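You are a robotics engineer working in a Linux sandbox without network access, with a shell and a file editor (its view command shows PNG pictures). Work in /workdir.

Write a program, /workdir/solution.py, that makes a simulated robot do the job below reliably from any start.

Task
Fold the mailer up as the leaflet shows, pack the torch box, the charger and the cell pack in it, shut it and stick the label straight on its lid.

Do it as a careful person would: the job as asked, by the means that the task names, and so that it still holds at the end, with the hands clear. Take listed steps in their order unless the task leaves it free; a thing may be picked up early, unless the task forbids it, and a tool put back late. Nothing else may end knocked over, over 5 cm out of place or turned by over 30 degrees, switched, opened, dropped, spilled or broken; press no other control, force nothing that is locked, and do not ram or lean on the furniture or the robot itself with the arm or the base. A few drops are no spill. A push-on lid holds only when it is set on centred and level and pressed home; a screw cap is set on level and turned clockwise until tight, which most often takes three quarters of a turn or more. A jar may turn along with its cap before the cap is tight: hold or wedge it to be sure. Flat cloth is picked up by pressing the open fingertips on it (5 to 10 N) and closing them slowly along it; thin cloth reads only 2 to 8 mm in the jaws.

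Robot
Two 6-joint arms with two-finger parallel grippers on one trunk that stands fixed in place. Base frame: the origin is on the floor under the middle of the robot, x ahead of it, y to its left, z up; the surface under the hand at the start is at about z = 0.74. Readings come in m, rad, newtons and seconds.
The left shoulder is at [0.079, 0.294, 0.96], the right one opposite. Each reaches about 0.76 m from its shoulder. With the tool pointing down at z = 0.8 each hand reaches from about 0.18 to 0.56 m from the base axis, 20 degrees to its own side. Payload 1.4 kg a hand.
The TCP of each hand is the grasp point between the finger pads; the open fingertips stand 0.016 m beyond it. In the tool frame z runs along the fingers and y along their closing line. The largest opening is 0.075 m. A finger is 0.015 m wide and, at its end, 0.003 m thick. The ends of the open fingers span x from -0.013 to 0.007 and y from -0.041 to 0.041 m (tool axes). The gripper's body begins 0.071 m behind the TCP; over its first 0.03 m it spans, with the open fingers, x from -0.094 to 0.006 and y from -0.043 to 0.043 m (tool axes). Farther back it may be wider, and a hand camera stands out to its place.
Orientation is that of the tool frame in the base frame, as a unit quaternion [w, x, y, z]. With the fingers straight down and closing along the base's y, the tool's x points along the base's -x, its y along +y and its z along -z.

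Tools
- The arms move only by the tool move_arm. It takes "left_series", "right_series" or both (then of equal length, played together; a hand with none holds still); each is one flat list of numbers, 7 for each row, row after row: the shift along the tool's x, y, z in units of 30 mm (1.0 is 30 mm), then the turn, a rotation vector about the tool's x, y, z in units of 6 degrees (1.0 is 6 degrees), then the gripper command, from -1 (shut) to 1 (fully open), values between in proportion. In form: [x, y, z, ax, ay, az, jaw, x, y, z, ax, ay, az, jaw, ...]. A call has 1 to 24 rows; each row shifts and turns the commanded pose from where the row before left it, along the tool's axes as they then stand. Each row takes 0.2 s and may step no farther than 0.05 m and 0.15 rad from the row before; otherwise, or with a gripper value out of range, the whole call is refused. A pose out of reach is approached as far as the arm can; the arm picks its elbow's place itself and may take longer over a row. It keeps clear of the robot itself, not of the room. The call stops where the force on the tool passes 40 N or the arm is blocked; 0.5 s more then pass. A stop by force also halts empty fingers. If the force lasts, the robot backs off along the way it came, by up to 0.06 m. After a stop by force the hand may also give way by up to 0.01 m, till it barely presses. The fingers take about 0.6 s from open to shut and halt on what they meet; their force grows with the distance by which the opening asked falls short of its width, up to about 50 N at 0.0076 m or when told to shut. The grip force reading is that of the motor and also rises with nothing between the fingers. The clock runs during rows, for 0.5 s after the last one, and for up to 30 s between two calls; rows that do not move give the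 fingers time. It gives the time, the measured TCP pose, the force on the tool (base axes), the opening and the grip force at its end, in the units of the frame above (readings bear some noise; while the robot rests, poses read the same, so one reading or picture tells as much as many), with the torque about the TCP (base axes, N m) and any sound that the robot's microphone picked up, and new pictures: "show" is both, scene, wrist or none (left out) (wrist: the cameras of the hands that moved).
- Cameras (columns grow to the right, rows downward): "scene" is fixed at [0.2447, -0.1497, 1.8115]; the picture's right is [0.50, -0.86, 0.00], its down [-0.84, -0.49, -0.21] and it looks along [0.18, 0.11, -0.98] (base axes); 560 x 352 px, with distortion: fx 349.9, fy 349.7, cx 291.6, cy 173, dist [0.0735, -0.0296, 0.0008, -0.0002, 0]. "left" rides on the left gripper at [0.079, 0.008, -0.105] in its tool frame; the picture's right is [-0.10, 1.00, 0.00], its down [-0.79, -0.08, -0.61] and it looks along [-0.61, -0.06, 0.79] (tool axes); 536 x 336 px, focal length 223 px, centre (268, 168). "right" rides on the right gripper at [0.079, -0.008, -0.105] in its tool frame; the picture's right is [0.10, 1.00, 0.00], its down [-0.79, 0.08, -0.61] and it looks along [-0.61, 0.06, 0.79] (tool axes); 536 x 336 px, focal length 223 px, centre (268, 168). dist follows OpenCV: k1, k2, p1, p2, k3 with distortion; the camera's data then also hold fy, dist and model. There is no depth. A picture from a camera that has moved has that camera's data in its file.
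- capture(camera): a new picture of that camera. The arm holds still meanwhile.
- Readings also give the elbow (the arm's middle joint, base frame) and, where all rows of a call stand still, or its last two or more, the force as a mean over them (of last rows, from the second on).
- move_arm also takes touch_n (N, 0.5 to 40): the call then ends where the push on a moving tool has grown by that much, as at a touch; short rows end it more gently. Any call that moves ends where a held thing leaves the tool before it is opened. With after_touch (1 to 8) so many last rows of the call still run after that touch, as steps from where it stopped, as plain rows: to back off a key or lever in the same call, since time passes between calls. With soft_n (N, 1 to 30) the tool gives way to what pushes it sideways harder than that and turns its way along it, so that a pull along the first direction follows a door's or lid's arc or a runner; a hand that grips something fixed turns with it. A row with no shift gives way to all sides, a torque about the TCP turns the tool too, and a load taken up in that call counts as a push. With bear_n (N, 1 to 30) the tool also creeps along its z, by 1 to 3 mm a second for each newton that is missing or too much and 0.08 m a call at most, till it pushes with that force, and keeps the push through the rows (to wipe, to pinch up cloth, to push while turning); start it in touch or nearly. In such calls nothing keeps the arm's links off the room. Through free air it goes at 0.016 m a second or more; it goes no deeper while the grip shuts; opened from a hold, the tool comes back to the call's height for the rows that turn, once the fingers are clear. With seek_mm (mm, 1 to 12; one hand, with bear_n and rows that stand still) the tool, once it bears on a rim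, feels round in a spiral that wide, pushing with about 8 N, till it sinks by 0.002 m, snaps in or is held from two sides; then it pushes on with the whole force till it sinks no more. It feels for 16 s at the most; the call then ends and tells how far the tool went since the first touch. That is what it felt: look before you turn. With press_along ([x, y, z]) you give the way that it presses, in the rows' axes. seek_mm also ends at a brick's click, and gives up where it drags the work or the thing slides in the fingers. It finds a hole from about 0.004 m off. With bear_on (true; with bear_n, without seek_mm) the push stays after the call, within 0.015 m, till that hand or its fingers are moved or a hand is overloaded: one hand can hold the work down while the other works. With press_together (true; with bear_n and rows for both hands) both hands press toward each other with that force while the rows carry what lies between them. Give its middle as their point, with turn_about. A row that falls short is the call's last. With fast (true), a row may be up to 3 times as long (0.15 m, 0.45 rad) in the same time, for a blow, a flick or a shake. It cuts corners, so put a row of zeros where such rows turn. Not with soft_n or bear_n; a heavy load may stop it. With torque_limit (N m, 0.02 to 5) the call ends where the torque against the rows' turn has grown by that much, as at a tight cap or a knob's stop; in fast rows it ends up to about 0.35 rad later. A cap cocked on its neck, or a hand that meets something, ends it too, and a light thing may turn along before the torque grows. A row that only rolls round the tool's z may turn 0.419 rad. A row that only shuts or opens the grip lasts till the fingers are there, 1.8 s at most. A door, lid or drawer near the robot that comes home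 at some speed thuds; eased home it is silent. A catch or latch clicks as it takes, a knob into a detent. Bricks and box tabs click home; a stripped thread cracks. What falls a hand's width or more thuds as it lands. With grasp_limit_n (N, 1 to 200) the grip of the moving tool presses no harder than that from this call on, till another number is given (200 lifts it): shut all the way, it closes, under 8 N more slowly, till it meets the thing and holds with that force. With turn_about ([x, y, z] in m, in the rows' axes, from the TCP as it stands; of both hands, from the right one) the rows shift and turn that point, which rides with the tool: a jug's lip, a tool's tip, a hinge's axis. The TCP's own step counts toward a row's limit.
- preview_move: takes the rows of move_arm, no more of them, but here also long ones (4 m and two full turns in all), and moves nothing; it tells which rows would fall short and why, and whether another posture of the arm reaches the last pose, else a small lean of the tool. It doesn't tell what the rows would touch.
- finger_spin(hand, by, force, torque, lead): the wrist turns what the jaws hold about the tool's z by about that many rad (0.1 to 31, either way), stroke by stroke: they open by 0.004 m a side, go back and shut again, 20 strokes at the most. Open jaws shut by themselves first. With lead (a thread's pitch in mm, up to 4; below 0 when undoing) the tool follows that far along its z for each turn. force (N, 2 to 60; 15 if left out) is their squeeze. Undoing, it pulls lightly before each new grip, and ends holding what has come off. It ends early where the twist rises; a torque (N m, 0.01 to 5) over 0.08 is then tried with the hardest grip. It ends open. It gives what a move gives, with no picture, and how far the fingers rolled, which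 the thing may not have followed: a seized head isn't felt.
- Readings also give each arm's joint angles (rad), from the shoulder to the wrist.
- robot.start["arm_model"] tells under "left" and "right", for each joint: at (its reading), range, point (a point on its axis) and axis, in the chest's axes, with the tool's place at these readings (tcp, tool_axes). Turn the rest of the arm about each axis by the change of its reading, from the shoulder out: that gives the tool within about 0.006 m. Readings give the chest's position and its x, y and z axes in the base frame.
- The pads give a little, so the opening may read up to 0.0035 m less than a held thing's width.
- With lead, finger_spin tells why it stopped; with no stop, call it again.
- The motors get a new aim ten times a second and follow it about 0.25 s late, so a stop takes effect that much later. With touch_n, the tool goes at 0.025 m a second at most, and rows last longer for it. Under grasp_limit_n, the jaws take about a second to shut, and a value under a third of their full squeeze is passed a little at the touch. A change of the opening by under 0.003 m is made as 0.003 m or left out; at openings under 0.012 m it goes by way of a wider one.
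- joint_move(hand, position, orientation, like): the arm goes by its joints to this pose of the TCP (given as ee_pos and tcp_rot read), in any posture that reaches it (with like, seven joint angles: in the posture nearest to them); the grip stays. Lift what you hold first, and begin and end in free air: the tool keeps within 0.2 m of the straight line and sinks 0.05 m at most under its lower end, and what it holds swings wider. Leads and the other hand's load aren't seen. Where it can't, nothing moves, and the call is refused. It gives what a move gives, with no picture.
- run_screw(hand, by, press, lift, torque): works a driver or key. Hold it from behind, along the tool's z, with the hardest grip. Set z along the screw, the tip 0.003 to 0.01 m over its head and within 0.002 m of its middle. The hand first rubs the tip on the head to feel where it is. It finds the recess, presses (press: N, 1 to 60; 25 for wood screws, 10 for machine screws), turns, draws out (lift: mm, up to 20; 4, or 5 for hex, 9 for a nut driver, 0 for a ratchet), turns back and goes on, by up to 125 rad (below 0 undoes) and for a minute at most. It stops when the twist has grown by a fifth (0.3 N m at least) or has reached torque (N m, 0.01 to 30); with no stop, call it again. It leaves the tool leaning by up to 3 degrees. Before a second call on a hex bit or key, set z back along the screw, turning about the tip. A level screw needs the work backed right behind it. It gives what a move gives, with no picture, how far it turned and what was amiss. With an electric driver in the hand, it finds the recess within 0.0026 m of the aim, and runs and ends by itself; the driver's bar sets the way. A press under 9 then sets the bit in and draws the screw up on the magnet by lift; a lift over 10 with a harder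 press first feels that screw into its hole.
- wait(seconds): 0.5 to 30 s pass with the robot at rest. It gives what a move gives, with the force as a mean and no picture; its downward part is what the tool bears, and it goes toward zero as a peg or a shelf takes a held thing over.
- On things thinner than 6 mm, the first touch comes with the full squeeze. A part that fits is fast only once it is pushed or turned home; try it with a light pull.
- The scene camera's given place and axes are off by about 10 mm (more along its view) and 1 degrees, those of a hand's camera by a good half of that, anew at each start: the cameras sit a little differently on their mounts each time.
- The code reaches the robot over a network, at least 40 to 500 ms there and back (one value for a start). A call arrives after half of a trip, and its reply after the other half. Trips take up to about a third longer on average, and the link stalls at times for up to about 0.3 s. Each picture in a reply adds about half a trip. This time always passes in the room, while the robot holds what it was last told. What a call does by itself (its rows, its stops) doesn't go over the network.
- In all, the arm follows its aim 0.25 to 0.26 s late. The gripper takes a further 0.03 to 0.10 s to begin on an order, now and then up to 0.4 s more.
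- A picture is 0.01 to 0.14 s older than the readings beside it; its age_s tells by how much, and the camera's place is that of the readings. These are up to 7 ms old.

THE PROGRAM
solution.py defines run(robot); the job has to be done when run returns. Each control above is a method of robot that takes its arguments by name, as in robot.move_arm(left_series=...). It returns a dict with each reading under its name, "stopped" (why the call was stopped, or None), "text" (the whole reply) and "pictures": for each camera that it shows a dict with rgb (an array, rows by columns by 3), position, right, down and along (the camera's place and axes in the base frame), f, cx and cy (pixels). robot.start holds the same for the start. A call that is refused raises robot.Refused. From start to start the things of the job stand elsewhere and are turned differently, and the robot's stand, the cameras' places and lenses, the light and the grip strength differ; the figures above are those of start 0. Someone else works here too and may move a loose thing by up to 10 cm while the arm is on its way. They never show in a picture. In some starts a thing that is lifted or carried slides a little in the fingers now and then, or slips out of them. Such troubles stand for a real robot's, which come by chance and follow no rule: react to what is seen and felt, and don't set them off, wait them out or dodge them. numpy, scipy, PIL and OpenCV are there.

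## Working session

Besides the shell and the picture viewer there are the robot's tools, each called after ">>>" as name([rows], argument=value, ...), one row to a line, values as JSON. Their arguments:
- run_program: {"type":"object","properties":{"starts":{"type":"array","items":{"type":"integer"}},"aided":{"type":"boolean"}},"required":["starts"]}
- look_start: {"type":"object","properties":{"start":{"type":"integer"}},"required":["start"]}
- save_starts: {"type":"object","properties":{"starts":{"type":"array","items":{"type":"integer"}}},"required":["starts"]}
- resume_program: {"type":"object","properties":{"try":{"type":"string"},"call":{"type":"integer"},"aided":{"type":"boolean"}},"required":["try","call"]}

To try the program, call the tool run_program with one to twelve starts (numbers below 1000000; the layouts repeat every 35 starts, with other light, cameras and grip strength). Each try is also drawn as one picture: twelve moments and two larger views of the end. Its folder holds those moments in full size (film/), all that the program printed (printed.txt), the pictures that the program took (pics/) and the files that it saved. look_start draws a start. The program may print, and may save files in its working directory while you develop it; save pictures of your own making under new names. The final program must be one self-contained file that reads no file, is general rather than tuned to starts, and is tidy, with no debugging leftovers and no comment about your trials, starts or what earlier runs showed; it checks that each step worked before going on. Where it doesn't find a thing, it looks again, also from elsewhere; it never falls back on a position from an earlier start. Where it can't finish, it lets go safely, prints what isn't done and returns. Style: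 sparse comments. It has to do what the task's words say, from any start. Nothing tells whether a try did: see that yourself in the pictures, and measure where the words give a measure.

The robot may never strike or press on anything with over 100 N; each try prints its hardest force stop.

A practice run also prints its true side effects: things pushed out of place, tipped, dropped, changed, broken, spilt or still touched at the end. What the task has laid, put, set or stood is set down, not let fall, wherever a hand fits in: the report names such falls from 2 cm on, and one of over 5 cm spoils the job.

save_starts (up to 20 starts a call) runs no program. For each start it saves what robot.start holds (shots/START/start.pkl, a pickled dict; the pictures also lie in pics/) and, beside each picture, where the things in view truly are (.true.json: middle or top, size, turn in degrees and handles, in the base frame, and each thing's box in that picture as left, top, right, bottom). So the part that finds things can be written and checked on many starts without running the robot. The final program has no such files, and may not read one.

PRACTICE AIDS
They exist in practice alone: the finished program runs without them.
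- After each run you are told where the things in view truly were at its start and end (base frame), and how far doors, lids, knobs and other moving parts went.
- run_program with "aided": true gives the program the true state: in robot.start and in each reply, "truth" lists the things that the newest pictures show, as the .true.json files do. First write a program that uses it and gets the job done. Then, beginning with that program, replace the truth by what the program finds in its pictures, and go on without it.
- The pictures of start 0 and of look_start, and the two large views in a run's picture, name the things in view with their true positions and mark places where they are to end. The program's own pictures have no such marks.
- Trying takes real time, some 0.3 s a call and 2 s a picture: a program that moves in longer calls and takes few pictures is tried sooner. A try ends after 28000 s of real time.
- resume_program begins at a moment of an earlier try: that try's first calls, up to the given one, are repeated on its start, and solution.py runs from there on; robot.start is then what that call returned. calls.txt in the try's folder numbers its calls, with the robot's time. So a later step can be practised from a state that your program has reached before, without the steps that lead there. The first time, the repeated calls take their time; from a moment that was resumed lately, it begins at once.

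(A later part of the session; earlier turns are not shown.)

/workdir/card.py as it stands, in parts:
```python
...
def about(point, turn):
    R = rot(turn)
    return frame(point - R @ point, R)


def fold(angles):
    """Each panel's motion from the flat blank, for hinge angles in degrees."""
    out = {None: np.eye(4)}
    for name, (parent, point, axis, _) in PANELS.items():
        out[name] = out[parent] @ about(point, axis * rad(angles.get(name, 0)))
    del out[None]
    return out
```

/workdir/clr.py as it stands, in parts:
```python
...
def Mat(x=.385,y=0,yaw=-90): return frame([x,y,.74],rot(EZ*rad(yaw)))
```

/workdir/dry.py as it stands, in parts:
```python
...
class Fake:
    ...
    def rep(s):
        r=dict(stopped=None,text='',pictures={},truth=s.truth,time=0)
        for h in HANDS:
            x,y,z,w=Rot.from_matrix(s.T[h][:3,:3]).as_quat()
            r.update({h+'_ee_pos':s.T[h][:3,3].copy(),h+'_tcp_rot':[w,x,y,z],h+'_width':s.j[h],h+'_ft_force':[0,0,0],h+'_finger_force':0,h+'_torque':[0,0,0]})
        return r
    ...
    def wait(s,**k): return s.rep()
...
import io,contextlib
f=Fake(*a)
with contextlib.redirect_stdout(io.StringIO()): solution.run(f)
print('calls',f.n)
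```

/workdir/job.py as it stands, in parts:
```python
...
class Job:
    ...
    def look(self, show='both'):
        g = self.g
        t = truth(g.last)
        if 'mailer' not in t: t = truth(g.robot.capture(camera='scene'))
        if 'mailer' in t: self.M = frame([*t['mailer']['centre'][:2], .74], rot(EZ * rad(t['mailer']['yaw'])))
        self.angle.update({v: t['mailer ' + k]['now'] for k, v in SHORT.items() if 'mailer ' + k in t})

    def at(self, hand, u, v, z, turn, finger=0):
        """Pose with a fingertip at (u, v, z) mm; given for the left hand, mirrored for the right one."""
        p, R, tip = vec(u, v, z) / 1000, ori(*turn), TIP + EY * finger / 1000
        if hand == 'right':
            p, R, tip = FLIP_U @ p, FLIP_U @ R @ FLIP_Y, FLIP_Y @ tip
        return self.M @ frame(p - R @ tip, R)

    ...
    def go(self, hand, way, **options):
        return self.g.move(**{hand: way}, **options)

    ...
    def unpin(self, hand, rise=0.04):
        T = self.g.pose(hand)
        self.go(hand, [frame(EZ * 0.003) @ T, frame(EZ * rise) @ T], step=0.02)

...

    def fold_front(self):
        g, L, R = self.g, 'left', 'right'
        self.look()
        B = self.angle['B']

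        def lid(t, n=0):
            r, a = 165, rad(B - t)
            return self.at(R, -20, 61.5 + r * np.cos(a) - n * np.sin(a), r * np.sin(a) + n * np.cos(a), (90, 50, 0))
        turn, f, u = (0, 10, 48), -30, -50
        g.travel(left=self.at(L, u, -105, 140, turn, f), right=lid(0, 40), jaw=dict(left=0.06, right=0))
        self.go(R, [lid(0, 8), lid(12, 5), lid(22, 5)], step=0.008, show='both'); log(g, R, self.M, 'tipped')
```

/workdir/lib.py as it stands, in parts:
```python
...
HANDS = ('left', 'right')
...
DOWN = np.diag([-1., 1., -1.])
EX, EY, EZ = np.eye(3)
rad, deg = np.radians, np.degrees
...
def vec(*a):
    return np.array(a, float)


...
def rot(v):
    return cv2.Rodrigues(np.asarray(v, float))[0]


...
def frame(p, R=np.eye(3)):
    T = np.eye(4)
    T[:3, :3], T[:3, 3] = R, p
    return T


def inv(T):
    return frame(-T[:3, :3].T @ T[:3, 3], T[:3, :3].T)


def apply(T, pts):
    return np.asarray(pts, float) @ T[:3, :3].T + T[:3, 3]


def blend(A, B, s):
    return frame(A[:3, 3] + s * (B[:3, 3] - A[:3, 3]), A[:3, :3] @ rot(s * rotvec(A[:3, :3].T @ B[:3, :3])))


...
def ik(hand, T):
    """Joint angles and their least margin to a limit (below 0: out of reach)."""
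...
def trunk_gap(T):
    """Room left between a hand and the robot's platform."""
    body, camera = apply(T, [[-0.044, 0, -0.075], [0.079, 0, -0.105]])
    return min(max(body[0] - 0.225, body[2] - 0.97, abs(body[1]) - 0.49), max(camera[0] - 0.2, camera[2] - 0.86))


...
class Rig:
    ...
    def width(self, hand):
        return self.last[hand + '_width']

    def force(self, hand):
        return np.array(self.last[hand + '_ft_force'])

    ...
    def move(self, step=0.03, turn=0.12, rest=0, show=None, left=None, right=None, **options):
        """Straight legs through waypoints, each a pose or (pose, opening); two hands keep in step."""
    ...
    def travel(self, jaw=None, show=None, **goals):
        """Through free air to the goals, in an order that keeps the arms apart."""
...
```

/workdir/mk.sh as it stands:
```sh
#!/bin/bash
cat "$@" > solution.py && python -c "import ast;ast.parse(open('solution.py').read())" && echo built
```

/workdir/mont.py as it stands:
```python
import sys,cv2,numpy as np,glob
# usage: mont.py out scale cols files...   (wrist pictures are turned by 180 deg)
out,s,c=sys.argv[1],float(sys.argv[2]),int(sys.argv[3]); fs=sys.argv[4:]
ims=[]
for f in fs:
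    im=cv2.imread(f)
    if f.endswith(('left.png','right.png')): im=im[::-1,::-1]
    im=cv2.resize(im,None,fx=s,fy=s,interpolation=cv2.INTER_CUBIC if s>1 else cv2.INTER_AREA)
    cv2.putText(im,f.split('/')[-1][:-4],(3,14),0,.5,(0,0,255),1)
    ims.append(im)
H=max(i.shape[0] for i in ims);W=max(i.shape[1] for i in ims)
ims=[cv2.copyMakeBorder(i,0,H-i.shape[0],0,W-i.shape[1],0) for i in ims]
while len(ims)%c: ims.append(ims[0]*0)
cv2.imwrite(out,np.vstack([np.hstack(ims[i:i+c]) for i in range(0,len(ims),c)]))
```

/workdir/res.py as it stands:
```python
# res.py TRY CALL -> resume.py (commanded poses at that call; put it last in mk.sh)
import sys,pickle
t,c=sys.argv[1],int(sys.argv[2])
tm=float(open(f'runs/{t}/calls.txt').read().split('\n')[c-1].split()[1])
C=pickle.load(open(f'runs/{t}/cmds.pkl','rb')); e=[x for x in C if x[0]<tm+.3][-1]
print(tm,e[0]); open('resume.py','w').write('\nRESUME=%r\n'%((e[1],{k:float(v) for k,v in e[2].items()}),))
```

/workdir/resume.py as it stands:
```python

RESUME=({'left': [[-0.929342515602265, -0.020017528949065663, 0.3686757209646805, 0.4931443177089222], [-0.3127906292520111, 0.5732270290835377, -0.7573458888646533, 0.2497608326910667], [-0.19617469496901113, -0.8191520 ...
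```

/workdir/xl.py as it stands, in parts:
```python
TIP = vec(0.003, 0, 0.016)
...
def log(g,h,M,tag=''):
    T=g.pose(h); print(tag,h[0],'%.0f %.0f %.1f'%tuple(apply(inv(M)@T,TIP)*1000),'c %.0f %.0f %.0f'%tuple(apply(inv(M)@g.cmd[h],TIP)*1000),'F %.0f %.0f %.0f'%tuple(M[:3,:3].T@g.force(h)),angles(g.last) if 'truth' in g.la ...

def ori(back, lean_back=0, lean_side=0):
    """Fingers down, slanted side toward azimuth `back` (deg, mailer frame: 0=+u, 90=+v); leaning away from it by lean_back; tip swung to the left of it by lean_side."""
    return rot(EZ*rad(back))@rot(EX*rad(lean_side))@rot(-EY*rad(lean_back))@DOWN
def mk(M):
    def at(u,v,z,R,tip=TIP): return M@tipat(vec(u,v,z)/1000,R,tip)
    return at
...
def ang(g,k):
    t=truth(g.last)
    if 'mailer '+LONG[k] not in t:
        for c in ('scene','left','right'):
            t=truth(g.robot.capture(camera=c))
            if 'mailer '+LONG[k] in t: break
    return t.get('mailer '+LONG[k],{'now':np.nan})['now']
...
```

View /workdir/runs/039_start1/film.png

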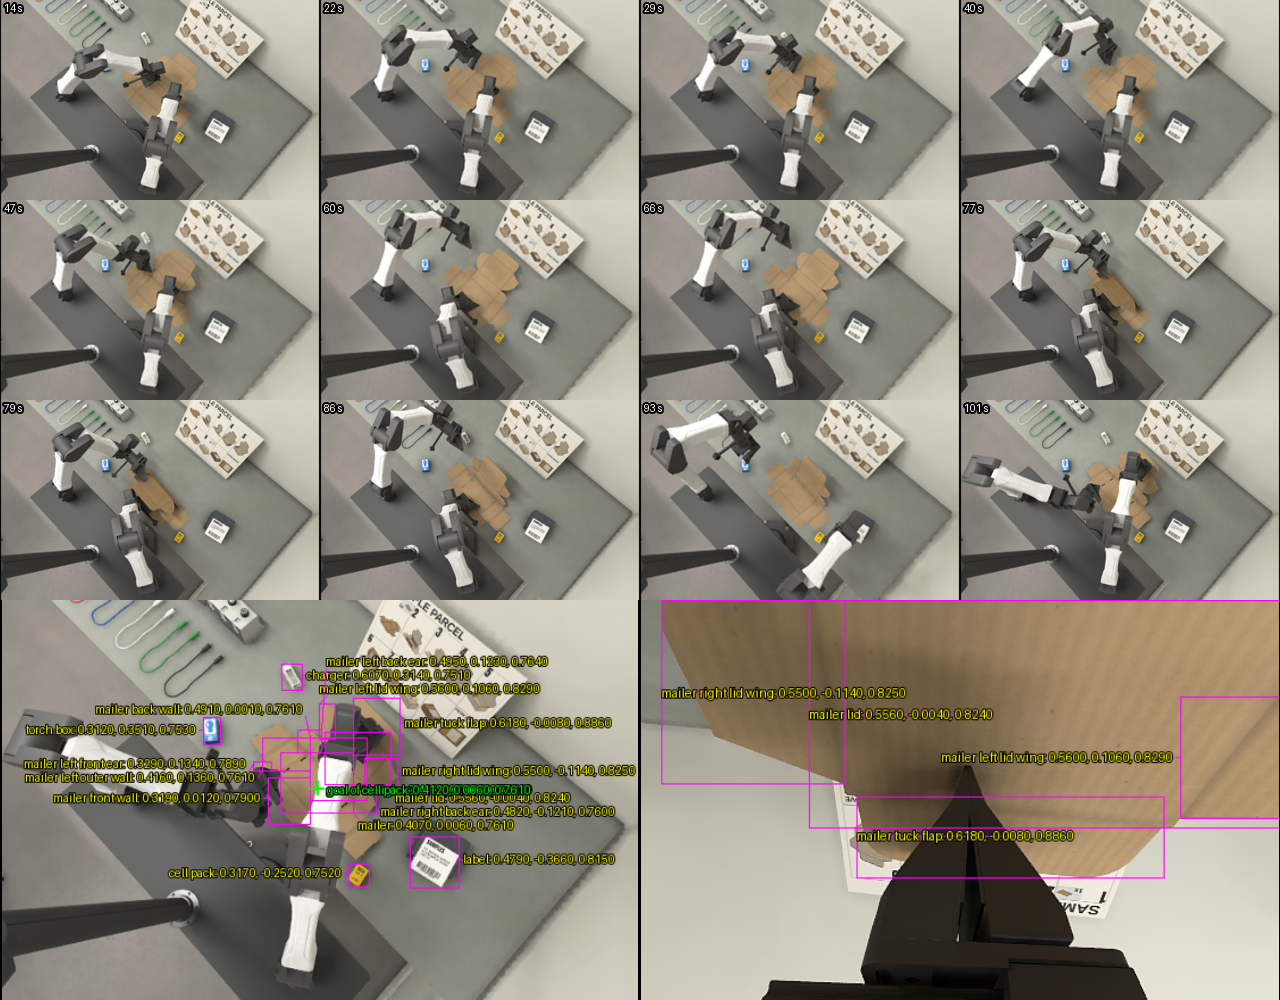

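```bash
cd /workdir
cat > m2.py <<'E'

def run(robot):
    j=Job(robot); g=j.g; L,R='left','right'
    j.look(); j.M=frame([.405,.006,.74],rot(EZ*rad(-94)))
    turn,f,u=(0,10,48),-30,-60
    j.go(L,[j.at(L,u,v,z,turn,f) for v,z in ((-126,85),(-126,35),(-108,22))],step=.012,show='both'); log(g,L,j.M,'under')
    T=g.cmd[R]
    j.go(R,frame(j.M[:3,:3]@vec(0,-.07,.04))@T,step=.008,show='both'); log(g,R,j.M,'eased')
    pin=(90,22,-25)
    g.travel(right=j.at(R,-45,15,70,pin)); j.pin(R,-45,15,pin)
    j.look()
    def arc(a,r=50):
        return j.at(L,u,-61.5-r*np.cos(rad(a)),r*np.sin(rad(a))+3,(0,10,np.interp(a,[30,110],[48,15])),f)
    for A in ((35,50,65,80),(95,110,125),(140,),(155,)):
        j.go(L,[arc(a) for a in A],step=.01,show='both'); log(g,L,j.M,A[-1])
    j.go(L,[arc(a) for a in (130,105,80)]+[arc(80,100)],step=.015,show='both'); log(g,L,j.M,'back')
    j.unpin(R,.08)
    g.travel(left=frame([.3,.3,.95],DOWN),right=frame([.3,-.3,.95],DOWN),show='both'); log(g,L,j.M,'end')
E
python res.py 039_start1 32; ./mk.sh lib.py card.py xl.py job.py m2.py resume.py && python - <<'E'
import re
s=open('/workdir/dry.py').read()
if 'RESUME' not in s:
    s=s.replace("f=Fake(*a)","f=Fake(*a)\nif solution.RESUME: f.T={h:np.array(solution.RESUME[0][h]) for h in HANDS}; f.j=dict(solution.RESUME[1]); f.start=f.rep()")
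    open('/workdir/dry.py','w').write(s)
E
python dry.py .405 .006 -94
```

```text
73.8 73.8
built
calls 14!! call 2 [] {'gap': -0.059, 'trunk': 0.004} {}
!! call 3 [] {'gap': -0.053, 'trunk': -0.04} {}
!! call 4 ['travel:230'] {'gap': -0.064, 'trunk': -0.026} {}
```

```bash
cd /workdir && tail -4 runs/039_start1/calls.txt | cut -c1-100; python res.py 039_start1 40; ./mk.sh lib.py card.py xl.py job.py m2.py resume.py; python dry.py .405 .006 -94
```

```text
37 88.7 s move_arm
38 92.8 s move_arm
39 96.8 s move_arm
40 100.5 s move_arm
100.5 100.5
built
calls 13!! call 1 [] {'trunk': 0.004} {}
```

>>> resume_program(try="039_start1", call=40, aided=true)

```text
start 1: the program ran to its end; ended at 136 s after 13 calls; force stops 0; side effects: none; picture: runs/040_start1/film.png
truly, at the start (base frame, m): mailer middle [0.411, 0.055, 0.741], turned -83.0 degrees; torch box middle [0.312, 0.351, 0.753], turned 141.0 degrees; mailer inside top [0.415, 0.055, 0.743], turned -83.0 degrees; charger middle [0.607, 0.314, 0.751], turned 164.0 degrees; cell pack middle [0.317, -0.252, 0.752], turned -79.0 degrees; label middle [0.479, -0.366, 0.815], turned -77.0 degrees; mailer right front ear middle [0.334, -0.078, 0.741], turned to -0.0 degrees (shut 90.0, open 0.0); mailer right wall top middle [0.43, -0.109, 0.741], turned to 0.0 degrees (shut 90.0, open 0.0); mailer right inner wall middle [0.434, -0.143, 0.741], turned to 0.0 degrees (shut 90.0, open 0.0); mailer right outer wall middle [0.426, -0.075, 0.741], turned to 0.0 degrees (shut 90.0, open 0.0); mailer left front ear middle [0.306, 0.166, 0.741], turned to -0.0 degrees (shut 90.0, open 0.0); mailer front wall middle [0.319, 0.044, 0.741], turned to 0.0 degrees (shut 90.0, open 0.0);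 mailer left outer wall middle [0.396, 0.184, 0.741], turned to 0.0 degrees (shut 90.0, open 0.0); mailer left wall top middle [0.392, 0.218, 0.741], turned to 0.0 degrees (shut 90.0, open 0.0); mailer left inner wall middle [0.388, 0.252, 0.741], turned to 0.0 degrees (shut 90.0, open 0.0); mailer right back ear middle [0.517, -0.056, 0.741], turned to 0.0 degrees (shut 90.0, open 0.0)
truly, at the end (base frame, m): mailer middle [0.418, 0.012, 0.741], turned -100.0 degrees; torch box middle [0.312, 0.351, 0.753], turned 141.0 degrees; mailer inside top [0.422, 0.012, 0.743], turned -100.0 degrees; charger middle [0.607, 0.314, 0.751], turned 164.0 degrees; cell pack middle [0.317, -0.252, 0.752], turned -79.0 degrees; label middle [0.479, -0.366, 0.815], turned -77.0 degrees; mailer right inner wall middle [0.383, -0.184, 0.742], turned to 0.0 degrees (shut 90.0, open 0.0); mailer left front ear middle [0.349, 0.149, 0.742], turned to 0.1 degrees (shut 90.0, open 0.0); mailer left inner wall middle [0.453, 0.209, 0.742], turned to 0.2 degrees (shut 90.0, open 0.0); mailer right wall top middle [0.389, -0.15, 0.742], turned to 0.2 degrees (shut 90.0, open 0.0); mailer left wall top middle [0.447, 0.175, 0.742], turned to 0.3 degrees (shut 90.0, open 0.0); label feeder middle [0.514, -0.358, 0.777], turned -77.0 degrees; mailer right front ear middle [0.307, -0.092, 0.742], turned to 1.3 degrees (shut 90.0, open 0.0); mailer right outer wall middle [0.396, -0.116, 0.742], turned to 0.5 degrees (shut 90.0, open 0.0); mailer left outer wall middle [0.441, 0.14, 0.741], turned to -0.0 degrees (shut 90.0, open 0.0); mailer right lid wing middle [0.519, -0.117, 0.849], turned to 0.0 degrees (shut 90.0, open 0.0)
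truly, parts that move: mailer right front ear turns from 90 (shut) to 0 (open) degrees: -0 at the start, -0 to 1.9 on the way, 1.3 at the end; mailer right wall top turns from 90 (shut) to 0 (open) degrees: 0 at the start, 0 to 0.2 on the way, 0.2 at the end; mailer right inner wall turns from 90 (shut) to 0 (open) degrees: 0 at the start, 0 to 0 on the way, 0 at the end; mailer right outer wall turns from 90 (shut) to 0 (open) degrees: 0 at the start, 0 to 2 on the way, 0.5 at the end; mailer left front ear turns from 90 (shut) to 0 (open) degrees: -0 at the start, -0 to 0.1 on the way, 0.1 at the end; mailer front wall turns from 90 (shut) to 0 (open) degrees: 0 at the start, 0 to 0.6 on the way, 0.6 at the end; mailer left outer wall turns from 90 (shut) to 0 (open) degrees: 0 at the start, 0 to 0 on the way, -0 at the end; mailer left wall top turns from 90 (shut) to 0 (open) degrees: 0 at the start, 0 to 0.3 on the way, 0.3 at the end
under l -60 -86 49.0 c -60 -88 44 F 0 -1 2 B=56 lid=9 tuck=-6 eRB=-1 wL=14 |407 6 761 y-94 t18
eased r 17 107 162.3 c 19 105 158 F -3 2 -0 B=56 lid=9 tuck=-6 eRB=-1 wL=14 |405 7 752 y-94 t10
   ! stopped in row 12 (right hand): the arm was blocked (hand on something outside); the commanded pose is now the measured one
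pin r 29 30 19.3 c 29 30 19 F -0 0 -0 F=1 B=56 lid=9 eRF=1 eRB=-1 |419 13 741 y-100 t0
80 l -61 -41 72.1 c -60 -44 66 F -2 -2 -0 F=1 B=56 eRF=1 eLB=10 eRB=-1 |419 13 741 y-100 t0
125 l -61 -2 56.1 c -60 -4 52 F 0 -2 1 F=1 B=56 eRF=1 eLB=10 eRB=-1 wL=14 |419 13 741 y-100 t0
140 l -63 6 47.4 c -60 6 43 F -1 -4 -0 F=1 B=56 eRF=1 eLB=10 eRB=-1 wL=14 |419 13 741 y-100 t0
155 l -63 12 37.0 c -60 13 32 F 0 0 0 F=1 B=56 eRF=1 eLB=10 eRB=-1 wL=14 |419 13 741 y-100 t0
back l -63 -52 116.1 c -60 -52 115 F -0 0 -2 F=1 B=56 eRF=1 eRB=-1 |419 13 741 y-100 t0
end l -263 -169 194.7 c -261 -170 194 F 0 -1 -0 eRF=1 |418 12 741 y-100 t0
```

```bash
cd /workdir && ls runs/040_start1/pics | grep png | tr '\n' ' '; tail -14 runs/040_start1/calls.txt; P=runs/040_start1/pics; python mont.py v/a.png 0.9 3 $(ls $P/*.png | head -6)
```

```text
058_right.png 058_scene.png 059_left.png 059_scene.png 060_right.png 060_scene.png 066_left.png 066_scene.png 067_left.png 067_scene.png 068_left.png 068_scene.png 069_left.png 069_scene.png 070_left.png 070_scene.png 072_left.png 072_right.png 072_scene.png 40 100.5 s move_arm
41 104.1 s move_arm
42 107.5 s move_arm
43 110.3 s move_arm
44 111.8 s move_arm
45 114.0 s move_arm
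46 117.8 s move_arm
47 120.7 s move_arm
48 123.1 s move_arm
49 124.7 s move_arm
50 126.3 s move_arm
51 129.4 s move_arm
52 131.7 s move_arm
53 135.8 s move_arm
```

View /workdir/v/a.png

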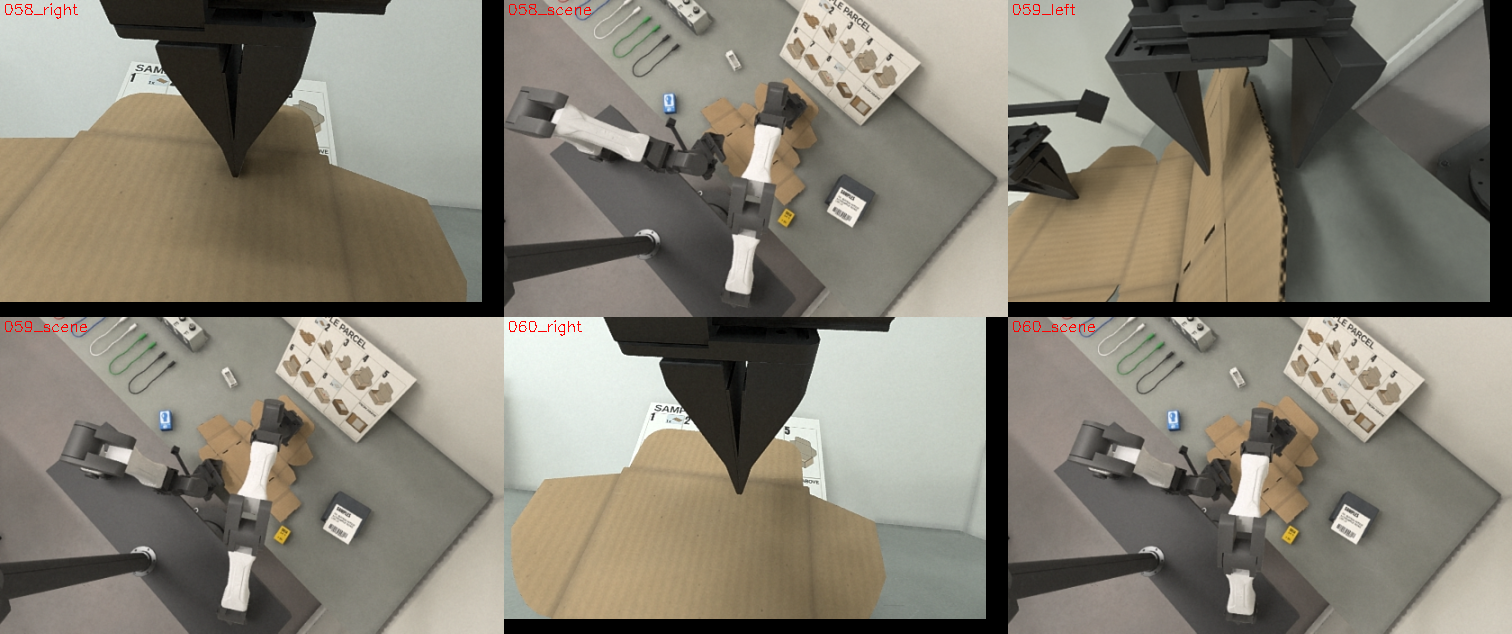

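```bash
cd /workdir && ls runs/040_start1/film; python mont.py v/a.png 0.9 3 $(ls runs/040_start1/film/*.png | sed -n 3,8p)
```

```text
00_14s.png
01_25s.png
02_36s.png
03_53s.png
04_66s.png
05_79s.png
06_93s.png
07_104s.png
08_114s.png
09_125s.png
10_129s.png
11_136s.png
```

View /workdir/v/a.png

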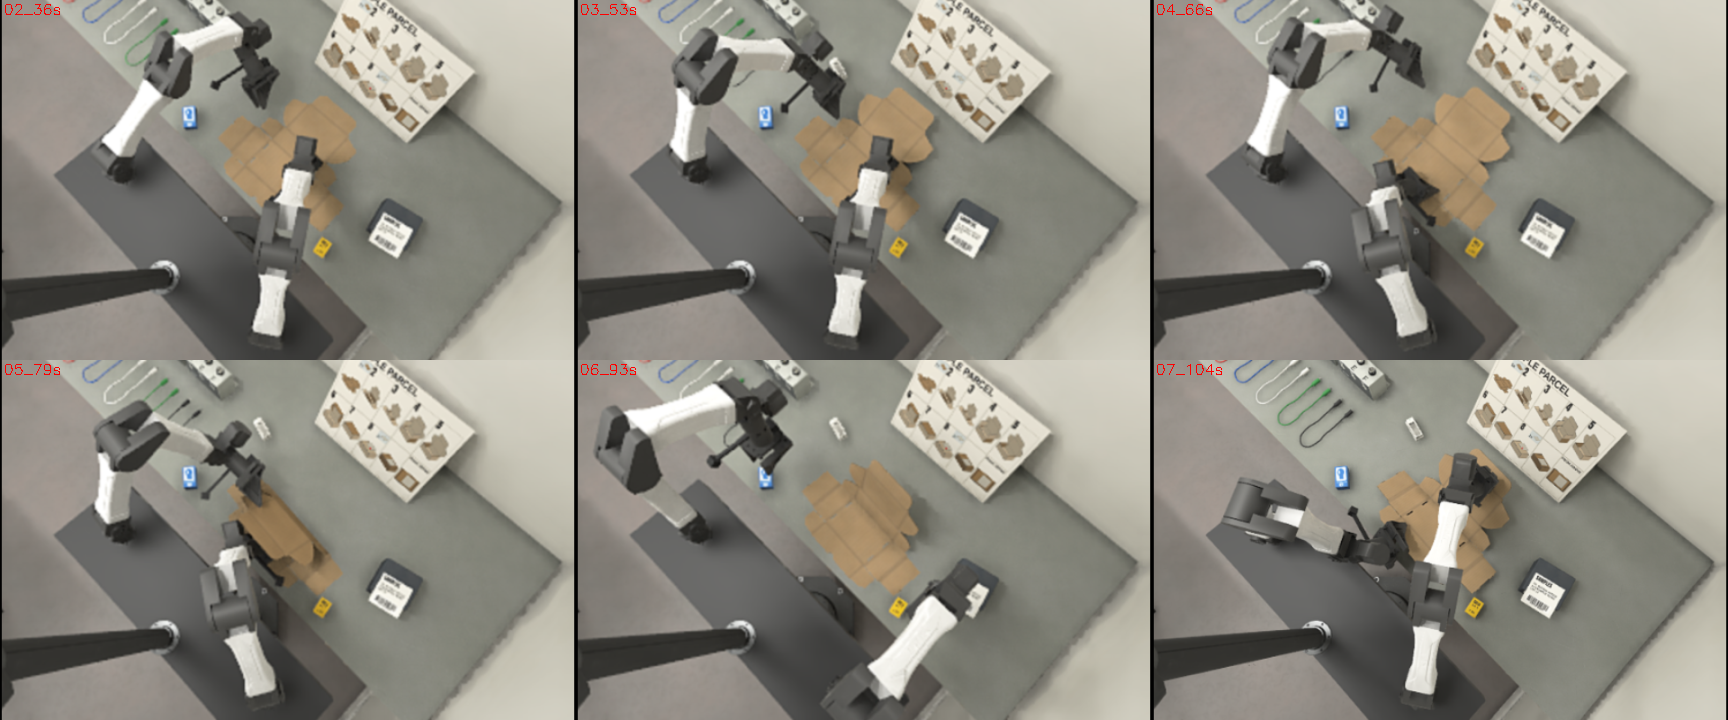

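```bash
cd /workdir
cat > m2.py <<'E'

def run(robot):
    j=Job(robot); g=j.g; L,R='left','right'
    j.look(); low=(0,-7,42)
    g.travel(left=j.at(L,-200,150,110,(90,15,-55)),right=j.at(R,-50,-42,50,low),jaw=0)
    j.pin(R,-50,-42,low); j.look()
    def arc(a,u=-65,r=110): return j.at(L,u,61.5+r*np.cos(rad(a)),r*np.sin(rad(a))+3,(90,15,-60))
    def rep(t): print(t,'B=%.1f lid=%.1f'%(ang(g,'B'),ang(g,'lid')),'F %.1f %.1f %.1f'%tuple(g.force(L)))
    j.go(L,[arc(35,-170),arc(35)],step=.02,show='both'); rep('in')
    for a in (70,85,100):
        j.go(L,arc(a),step=.01); rep(a); j.go(L,arc(40),step=.01); rep('   rel')
    j.go(L,[arc(40,-180),arc(100,-180),arc(100)],step=.02); rep('front')
    for a in (65,55,45):
        j.go(L,arc(a),step=.01); rep(a); j.go(L,arc(100),step=.01); rep('   rel')
    j.go(L,[arc(100,-180),arc(30,-180),arc(30)],step=.02); rep('behind')
    for a in (70,90):
        j.go(L,arc(a),step=.01); rep(a); j.go(L,arc(35),step=.01); rep('   rel')
    g.last=robot.wait(seconds=20); rep('waited')
E
python res.py 040_start1 53; ./mk.sh lib.py card.py xl.py job.py m2.py resume.py; python dry.py .418 .012 -100
```

```text
135.8 135.8
built
calls 23!! call 1 ['travel:230'] {'left': -0.158} {'left': [0.06, 1.44, 0.24, 1.34, -0.98, 0.04]}
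!! call 5 [] {'left': -0.13} {'left': [0.05, 1.47, 0.24, 1.29, -1.01, 0.01]}
!! call 12 [] {'left': -0.08} {'left': [0.04, 1.53, 0.24, 1.22, -1.06, -0.02]}
!! call 19 [] {'left': -0.139} {'left': [0.04, 1.56, 0.24, 1.19, -1.06, -0.03]}
```

>>> resume_program(try="040_start1", call=53, aided=true)

```text
start 1: the program ran to its end; ended at 223 s after 30 calls; force stops 0; side effects: sp mailer is still touched; picture: runs/041_start1/film.png
truly, at the start (base frame, m): mailer middle [0.411, 0.055, 0.741], turned -83.0 degrees; torch box middle [0.312, 0.351, 0.753], turned 141.0 degrees; mailer inside top [0.415, 0.055, 0.743], turned -83.0 degrees; charger middle [0.607, 0.314, 0.751], turned 164.0 degrees; cell pack middle [0.317, -0.252, 0.752], turned -79.0 degrees; label middle [0.479, -0.366, 0.815], turned -77.0 degrees; mailer right front ear middle [0.334, -0.078, 0.741], turned to -0.0 degrees (shut 90.0, open 0.0); mailer right wall top middle [0.43, -0.109, 0.741], turned to 0.0 degrees (shut 90.0, open 0.0); mailer right inner wall middle [0.434, -0.143, 0.741], turned to 0.0 degrees (shut 90.0, open 0.0); mailer right outer wall middle [0.426, -0.075, 0.741], turned to 0.0 degrees (shut 90.0, open 0.0); mailer left front ear middle [0.306, 0.166, 0.741], turned to -0.0 degrees (shut 90.0, open 0.0); mailer front wall middle [0.319, 0.044, 0.741], turned to 0.0 degrees (shut 90.0, open 0.0); mailer left outer wall middle [0.396, 0.184, 0.741], turned to 0.0 degrees (shut 90.0, open 0.0); mailer left wall top middle [0.392, 0.218, 0.741], turned to 0.0 degrees (shut 90.0, open 0.0); mailer left inner wall middle [0.388, 0.252, 0.741], turned to 0.0 degrees (shut 90.0, open 0.0); mailer right back ear middle [0.517, -0.056, 0.741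], turned to 0.0 degrees (shut 90.0, open 0.0)
truly, at the end (base frame, m): mailer middle [0.42, 0.012, 0.741], turned -100.0 degrees; torch box middle [0.312, 0.351, 0.753], turned 141.0 degrees; mailer inside top [0.424, 0.012, 0.743], turned -100.0 degrees; charger middle [0.607, 0.314, 0.751], turned 164.0 degrees; cell pack middle [0.317, -0.252, 0.752], turned -79.0 degrees; label middle [0.479, -0.366, 0.815], turned -77.0 degrees; mailer left lid wing middle [0.534, 0.104, 0.86], turned to 13.7 degrees (shut 90.0, open 0.0); mailer front wall middle [0.329, 0.028, 0.742], turned to 0.6 degrees (shut 90.0, open 0.0); mailer right front ear middle [0.309, -0.093, 0.742], turned to 1.2 degrees (shut 90.0, open 0.0); mailer right outer wall middle [0.398, -0.116, 0.742], turned to 0.4 degrees (shut 90.0, open 0.0); mailer left back ear middle [0.51, 0.121, 0.771], turned to 10.2 degrees (shut 90.0, open 0.0); mailer lid middle [0.52, -0.005, 0.857], turned to 10.3 degrees (shut 90.0, open 0.0); mailer right wall top middle [0.392, -0.15, 0.742], turned to 0.2 degrees (shut 90.0, open 0.0); mailer back wall middle [0.494, 0.0, 0.77], turned to 66.0 degrees (shut 90.0, open 0.0); mailer right back ear middle [0.473, -0.121, 0.769], turned to -1.3 degrees (shut 90.0, open 0.0); mailer right inner wall middle [0.387, -0.184, 0.742], turned to -0.0 degrees (shut 90.0, open 0.0)
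truly, parts that move: mailer right front ear turns from 90 (shut) to 0 (open) degrees: -0 at the start, -0 to 1.3 on the way, 1.2 at the end; mailer right wall top turns from 90 (shut) to 0 (open) degrees: 0 at the start, 0 to 0.2 on the way, 0.2 at the end; mailer right inner wall turns from 90 (shut) to 0 (open) degrees: 0 at the start, 0 to 0 on the way, -0 at the end; mailer right outer wall turns from 90 (shut) to 0 (open) degrees: 0 at the start, 0 to 0.7 on the way, 0.4 at the end; mailer left front ear turns from 90 (shut) to 0 (open) degrees: -0 at the start, -0 to 0.1 on the way, 0.1 at the end; mailer front wall turns from 90 (shut) to 0 (open) degrees: 0 at the start, 0 to 0.6 on the way, 0.6 at the end; mailer left outer wall turns from 90 (shut) to 0 (open) degrees: 0 at the start, 0 to 0 on the way, -0 at the end; mailer left wall top turns from 90 (shut) to 0 (open) degrees: 0 at the start, 0 to 0.3 on the way, 0.3 at the end
   ! left hand : row 15 (row 15: the arm can't take that pose from this posture; short by 0.018 m and 0.052 rad)
pin r 49 -42 2.5 c 71 -100 -79 F -2 -0 25 F=1 B=56 eRF=1 eLB=10 eRB=-1 wL=14 |420 13 741 y-100 t0
   ! left hand : row 2 (row 2: the arm can't take that pose from this posture; short by 0.007 m and 0.017 rad)
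in B=56.4 lid=nan F -7.4 -0.6 -1.7
70 B=70.5 lid=9.6 F 7.7 -0.4 -1.3
   rel B=65.9 lid=9.6 F -4.5 0.7 0.6
85 B=80.9 lid=9.8 F 2.7 -0.2 -0.8
   rel B=66.0 lid=9.8 F 1.4 -0.6 -0.3
100 B=90.6 lid=10.5 F 6.2 -1.0 -1.9
   rel B=66.1 lid=10.4 F -5.4 0.5 0.1
   ! left hand : row 4 (row 4: the arm is stretched; short by 0.008 m and 0.0 rad)
front B=66.1 lid=10.4 F -2.4 0.2 1.3
65 B=68.7 lid=10.4 F -2.3 0.8 0.3
   rel B=100.1 lid=10.4 F 6.3 0.0 -0.8
55 B=66.2 lid=10.4 F -4.9 0.6 0.7
   rel B=100.3 lid=10.4 F 4.1 -0.8 -0.6
45 B=66.1 lid=10.4 F -8.1 -0.1 0.7
   rel B=100.5 lid=10.7 F 5.6 0.1 -3.2
   ! left hand : row 12 (row 12: the arm can't take that pose from this posture; short by 0.011 m and 0.0 rad)
behind B=65.8 lid=nan F -3.3 -0.5 0.6
70 B=70.9 lid=10.3 F 4.1 0.7 0.4
   rel B=66.0 lid=10.3 F -5.7 0.5 1.0
90 B=90.6 lid=10.3 F 5.2 -0.4 -0.3
   rel B=66.0 lid=10.3 F -8.2 0.3 0.5
waited B=66.0 lid=10.3 F -2.1 0.3 -0.4
```

```bash
cd /workdir
cat > /tmp/s.py <<'E'
from clr import *
for x in (.385,.40):
  for yaw in (-97,-90,-83):
    M=Mat(x,0,yaw); at=mk(M); out=[]
    for back,lb in ((90,10),(90,20),(75,15),(105,15),(105,25)):
      G=at(-104,-92,15,ori(back,lb,-42)); A=at(-172,-92,2,ori(back,lb,-42),TIP+EY*.02)
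      W=[M@fold({'F':a})['F']@inv(M)@G for a in (0,30,45,60)]
      out.append('%d/%d: %s t%.0f'%(back,lb,' '.join('%.2f'%ik('left',T)[1] for T in W[2:]),min(trunk_gap(T) for T in W+[A])*1000))
    T=at(-165,-85,0,ori(90,15,-12),TIP+EY*.035); T2=at(-165,-85,0,ori(90,0,-12),TIP+EY*.035)
    print(x,yaw,' | '.join(out),'lift t%.0f %.0f'%(trunk_gap(T)*1000,trunk_gap(T2)*1000),'%.2f'%ik('left',T2)[1])
E
python - < /tmp/s.py
```

```text
0.385 -97 90/10: 0.45 0.08 t20 | 90/20: 0.74 0.36 t2 | 75/15: 0.30 -0.09 t34 | 105/15: 0.82 0.44 t-6 | 105/25: 1.02 0.64 t-20 lift t15 44 0.97
0.385 -90 90/10: 0.67 0.30 t-3 | 90/20: 0.80 0.57 t-20 | 75/15: 0.53 0.15 t5 | 105/15: 0.90 0.63 t-25 | 105/25: 0.87 0.80 t-36 lift t-5 24 0.87
0.385 -83 90/10: 0.69 0.54 t-26 | 90/20: 0.79 0.71 t-39 | 75/15: 0.61 0.40 t-24 | 105/15: 0.86 0.81 t-33 | 105/25: 0.73 0.95 t-47 lift t-18 6 0.79
0.4 -97 90/10: 0.39 -0.00 t35 | 90/20: 0.68 0.30 t17 | 75/15: 0.24 -0.19 t49 | 105/15: 0.77 0.38 t9 | 105/25: 0.98 0.59 t-5 lift t30 59 1.04
0.4 -90 90/10: 0.62 0.23 t12 | 90/20: 0.81 0.52 t-5 | 75/15: 0.47 0.08 t20 | 105/15: 0.90 0.58 t-10 | 105/25: 0.94 0.75 t-21 lift t10 39 0.94
0.4 -83 90/10: 0.69 0.48 t-14 | 90/20: 0.79 0.72 t-30 | 75/15: 0.61 0.34 t-9 | 105/15: 0.90 0.78 t-28 | 105/25: 0.80 0.92 t-37 lift t-7 21 0.85
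```

```bash
cd /workdir
cat > m2.py <<'E'

def run(robot):
    j=Job(robot); g=j.g; L,R='left','right'
    j.look(); j.M=frame([.405,.006,.74],rot(EZ*rad(-94)))
    def lid(a, n=0, r=165):
        a=rad(a); return j.at(R, -20, 61.5 + r * np.cos(a) - n * np.sin(a), r * np.sin(a) + n * np.cos(a), (90, 50, 0))
    j.go(R,lid(32,5),step=.008); log(g,R,j.M,'tip')
    u=-55; t=27
    def hold(a,t,r=32):
        p=apply(about(vec(0,.0615,0),-EX*rad(t))@fold({'F':a-t})['F'],[0,-.0615-r/1000,.0015])*1000
        return j.at(L,u,p[1],p[2],(0,10,90-a))
    j.go(L,[(hold(42,t,70),.06),hold(42,t)],step=.012,show='both'); log(g,L,j.M,'around')
    j.go(L,(hold(42,t),0),rest=4,grasp_limit_n=30,show='both'); log(g,L,j.M,'grip %.4f'%g.width(L))
    pin=(90,22,-25)
    g.move(right=[lid(60,40),j.at(R,-90,30,130,(90,30,-25))],step=.03); log(g,R,j.M,'away')
    j.go(L,[hold(50,15),hold(60,5),hold(72,0),hold(85,0)],step=.012,show='both'); log(g,L,j.M,'up')
    j.look()
    j.pin(R,-45,15,pin); j.look()
    f=-20
    def arc(a,r=50):
        return j.at(L,u,-61.5-r*np.cos(rad(a)),r*np.sin(rad(a))+3,(0,10,15),f)
    j.go(L,[(g.cmd[L],.04),arc(85),arc(105),arc(125),arc(140),arc(158)],step=.012); log(g,L,j.M,'over')
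    j.go(L,[arc(a) for a in (130,105,80)]+[arc(80,100)],step=.02,show='both'); log(g,L,j.M,'back')
    j.unpin(R,.08)
    g.travel(left=frame([.3,.3,.95],DOWN),right=frame([.3,-.3,.95],DOWN),show='both'); log(g,L,j.M,'end')
E
python res.py 039_start1 40; ./mk.sh lib.py card.py xl.py job.py m2.py resume.py; python dry.py .405 .006 -94
```

```text
100.5 100.5
built
calls 12
```

>>> resume_program(try="039_start1", call=40, aided=true)

```text
start 1: the program ran to its end; ended at 139 s after 12 calls; force stops 0; side effects: none; picture: runs/042_start1/film.png
truly, at the start (base frame, m): mailer middle [0.411, 0.055, 0.741], turned -83.0 degrees; torch box middle [0.312, 0.351, 0.753], turned 141.0 degrees; mailer inside top [0.415, 0.055, 0.743], turned -83.0 degrees; charger middle [0.607, 0.314, 0.751], turned 164.0 degrees; cell pack middle [0.317, -0.252, 0.752], turned -79.0 degrees; label middle [0.479, -0.366, 0.815], turned -77.0 degrees; mailer right front ear middle [0.334, -0.078, 0.741], turned to -0.0 degrees (shut 90.0, open 0.0); mailer right wall top middle [0.43, -0.109, 0.741], turned to 0.0 degrees (shut 90.0, open 0.0); mailer right inner wall middle [0.434, -0.143, 0.741], turned to 0.0 degrees (shut 90.0, open 0.0); mailer right outer wall middle [0.426, -0.075, 0.741], turned to 0.0 degrees (shut 90.0, open 0.0); mailer left front ear middle [0.306, 0.166, 0.741], turned to -0.0 degrees (shut 90.0, open 0.0); mailer front wall middle [0.319, 0.044, 0.741], turned to 0.0 degrees (shut 90.0, open 0.0); mailer left outer wall middle [0.396, 0.184, 0.741], turned to 0.0 degrees (shut 90.0, open 0.0); mailer left wall top middle [0.392, 0.218, 0.741], turned to 0.0 degrees (shut 90.0, open 0.0); mailer left inner wall middle [0.388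, 0.252, 0.741], turned to 0.0 degrees (shut 90.0, open 0.0); mailer right back ear middle [0.517, -0.056, 0.741], turned to 0.0 degrees (shut 90.0, open 0.0)
truly, at the end (base frame, m): mailer middle [0.459, 0.025, 0.741], turned -103.0 degrees; torch box middle [0.312, 0.351, 0.753], turned 141.0 degrees; mailer inside top [0.463, 0.024, 0.743], turned -103.0 degrees; charger middle [0.607, 0.314, 0.751], turned 164.0 degrees; cell pack middle [0.317, -0.252, 0.752], turned -79.0 degrees; label middle [0.479, -0.366, 0.815], turned -77.0 degrees; mailer left front ear middle [0.397, 0.164, 0.742], turned to 0.9 degrees (shut 90.0, open 0.0); mailer right inner wall middle [0.415, -0.169, 0.743], turned to -0.1 degrees (shut 90.0, open 0.0); label feeder middle [0.514, -0.358, 0.777], turned -77.0 degrees; mailer right wall top middle [0.422, -0.136, 0.742], turned to 0.1 degrees (shut 90.0, open 0.0); mailer left inner wall middle [0.504, 0.219, 0.742], turned to -0.3 degrees (shut 90.0, open 0.0); mailer left wall top middle [0.496, 0.185, 0.742], turned to -0.4 degrees (shut 90.0, open 0.0); mailer right front ear middle [0.342, -0.074, 0.742], turned to 1.1 degrees (shut 90.0, open 0.0); mailer left outer wall middle [0.489, 0.151, 0.742], turned to 0.4 degrees (shut 90.0, open 0.0); mailer right outer wall middle [0.43, -0.102, 0.742], turned to 0.7 degrees (shut 90.0, open 0.0); mailer right lid wing middle [0.55, -0.11, 0.851], turned to 0.0 degrees (shut 90.0, open 0.0)
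truly, parts that move: mailer right front ear turns from 90 (shut) to 0 (open) degrees: -0 at the start, -0 to 3.2 on the way, 1.1 at the end; mailer right wall top turns from 90 (shut) to 0 (open) degrees: 0 at the start, 0 to 0.2 on the way, 0.1 at the end; mailer right inner wall turns from 90 (shut) to 0 (open) degrees: 0 at the start, -0.1 to 0 on the way, -0.1 at the end; mailer right outer wall turns from 90 (shut) to 0 (open) degrees: 0 at the start, 0 to 2.1 on the way, 0.7 at the end; mailer left front ear turns from 90 (shut) to 0 (open) degrees: -0 at the start, -0 to 0.9 on the way, 0.9 at the end; mailer front wall turns from 90 (shut) to 0 (open) degrees: 0 at the start, 0 to 9.9 on the way, 0.8 at the end; mailer left outer wall turns from 90 (shut) to 0 (open) degrees: 0 at the start, 0 to 0.4 on the way, 0.4 at the end; mailer left wall top turns from 90 (shut) to 0 (open) degrees: 0 at the start, -0.4 to 0.3 on the way, -0.4 at the end
tip r 20 198 100.5 c 20 199 92 F 1 -2 -0 B=56 lid=9 tuck=-6 eRB=-1 wL=14 |416 6 778 y-94 t36
around l -55 -69 82.0 c -55 -71 79 F -1 -2 0 B=55 lid=8 tuck=-6 eRB=1 wL=14 |432 5 793 y-94 t55
grip 0.0000 l -54 -69 81.9 c -55 -71 79 F -1 0 0 B=55 lid=8 tuck=-6 eRB=1 wL=14 |432 5 793 y-94 t55
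away r 89 31 134.3 c 90 30 130 F -2 4 -0 Ro=1 eRF=1 eRB=1 |432 5 793 y-94 t55
up l -51 -63 37.9 c -55 -64 33 F -3 -4 0 Ro=1 B=58 eRF=1 eLB=10 |434 5 794 y-94 t58
pin r 59 14 5.2 c 125 -79 -68 F -2 6 17 Ro=1 F=1 B=58 lid=10 eLF=1 eRF=1 |460 25 741 y-103 t0
over l -54 6 31.5 c -55 4 27 F -1 -4 0 Ro=1 F=1 B=58 eLF=1 eRF=1 eLB=10 |460 25 741 y-103 t0
back l -53 -58 105.9 c -55 -60 107 F -1 0 -2 Ro=1 F=1 B=58 eLF=1 eRF=1 eRB=1 |460 25 741 y-103 t0
end l -230 -215 194.5 c -231 -221 194 F -0 2 1 Ro=1 eLF=1 eRF=1 |459 25 741 y-103 t0
```

```bash
cd /workdir
python - <<'E'
s=open('job.py').read()
i=s.index('    def fold_front')
s=s[:i]+'''    def fold_front(self, home):
        g, L, R = self.g, 'left', 'right'
        self.look()
        B = self.angle['B']

        def lid(a, n=5, u=-20):
            return self.at(R, u, 61.5 + 150 * np.cos(rad(a)) - n * np.sin(rad(a)), 150 * np.sin(rad(a)) + n * np.cos(rad(a)), (90, 50, 0))

        def hold(tilt, bend, r=34):
            p = apply(about(vec(0, 0.0615, 0), -EX * rad(tilt)) @ fold({'F': bend})['F'], [0, -0.0615 - r / 1000, 0.0015]) * 1000
            return self.at(L, -50, p[1], p[2], (0, 10, 90 - tilt - bend))
        g.travel(left=self.at(L, -200, -60, 220, (0, 10, 25)), right=lid(B, 90, -60), jaw=dict(left=0.075, right=0))
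        self.go(R, lid(B, 15))
        self.go(R, [lid(a) for a in (B - 15, B - 30, 22)], step=0.012)
        self.go(R, [frame(EZ * 0.19) @ lid(22), self.at(R, -230, 120, 260, (90, 30, 0))], step=0.04, show='both'); log(g, R, self.M, 'over')
        t = B - 8
        self.go(L, [hold(t, 0, 100), hold(t, 0)], step=0.025, show='both'); log(g, L, self.M, 'around')
        self.go(L, (hold(t, 0), 0), rest=4, grasp_limit_n=30); log(g, L, self.M, 'grip %.4f' % g.width(L))
        way, start = [], self.M
        for s in (0.2, 0.4, 0.6, 0.8, 1):
            self.M = blend(start, home, s)
            way.append(hold(t * (1 - s), s * t))
        self.go(L, way + [hold(0, 85)], step=0.02, show='both'); log(g, L, self.M, 'down')
        pin = (90, 22, -25)
        g.travel(right=self.at(R, -45, 15, 70, pin))
        self.pin(R, -45, 15, pin)
        arc = lambda a, r=50: self.at(L, -50, -61.5 - r * np.cos(rad(a)), r * np.sin(rad(a)) + 3, (0, 10, 15), -20)
        self.go(L, [(g.cmd[L], 0.04)] + [arc(a) for a in (85, 105, 125, 140, 158)], step=0.015); log(g, L, self.M, 'over')
        self.go(L, [arc(a) for a in (130, 105, 80)] + [arc(80, 100)], step=0.02, show='both'); log(g, L, self.M, 'back')
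        self.unpin(R, 0.08)
'''
open('job.py','w').write(s)
E
cat > m2.py <<'E'

def run(robot):
    j=Job(robot); g=j.g
    j.fold_front(frame([.385,0,.74],rot(EZ*rad(-90))))
    g.travel(left=frame([.3,.3,.95],DOWN),right=frame([.3,-.3,.95],DOWN),show='both'); log(g,'left',j.M,'end')
E
sed -n 34,38p runs/039_start1/calls.txt; python res.py 039_start1 37; ./mk.sh lib.py card.py xl.py job.py m2.py resume.py; python dry.py .404 .007 -94
```

```text
34 79.3 s move_arm
35 81.1 s move_arm
36 85.9 s move_arm
37 88.7 s move_arm
38 92.8 s move_arm
88.7 88.7
built
calls 15!! call 4 ['fold_front:451'] {'right': 0.076} {'right': [0.58, 0.86, 0.68, 0.83, -0.48, 0.45]}
```

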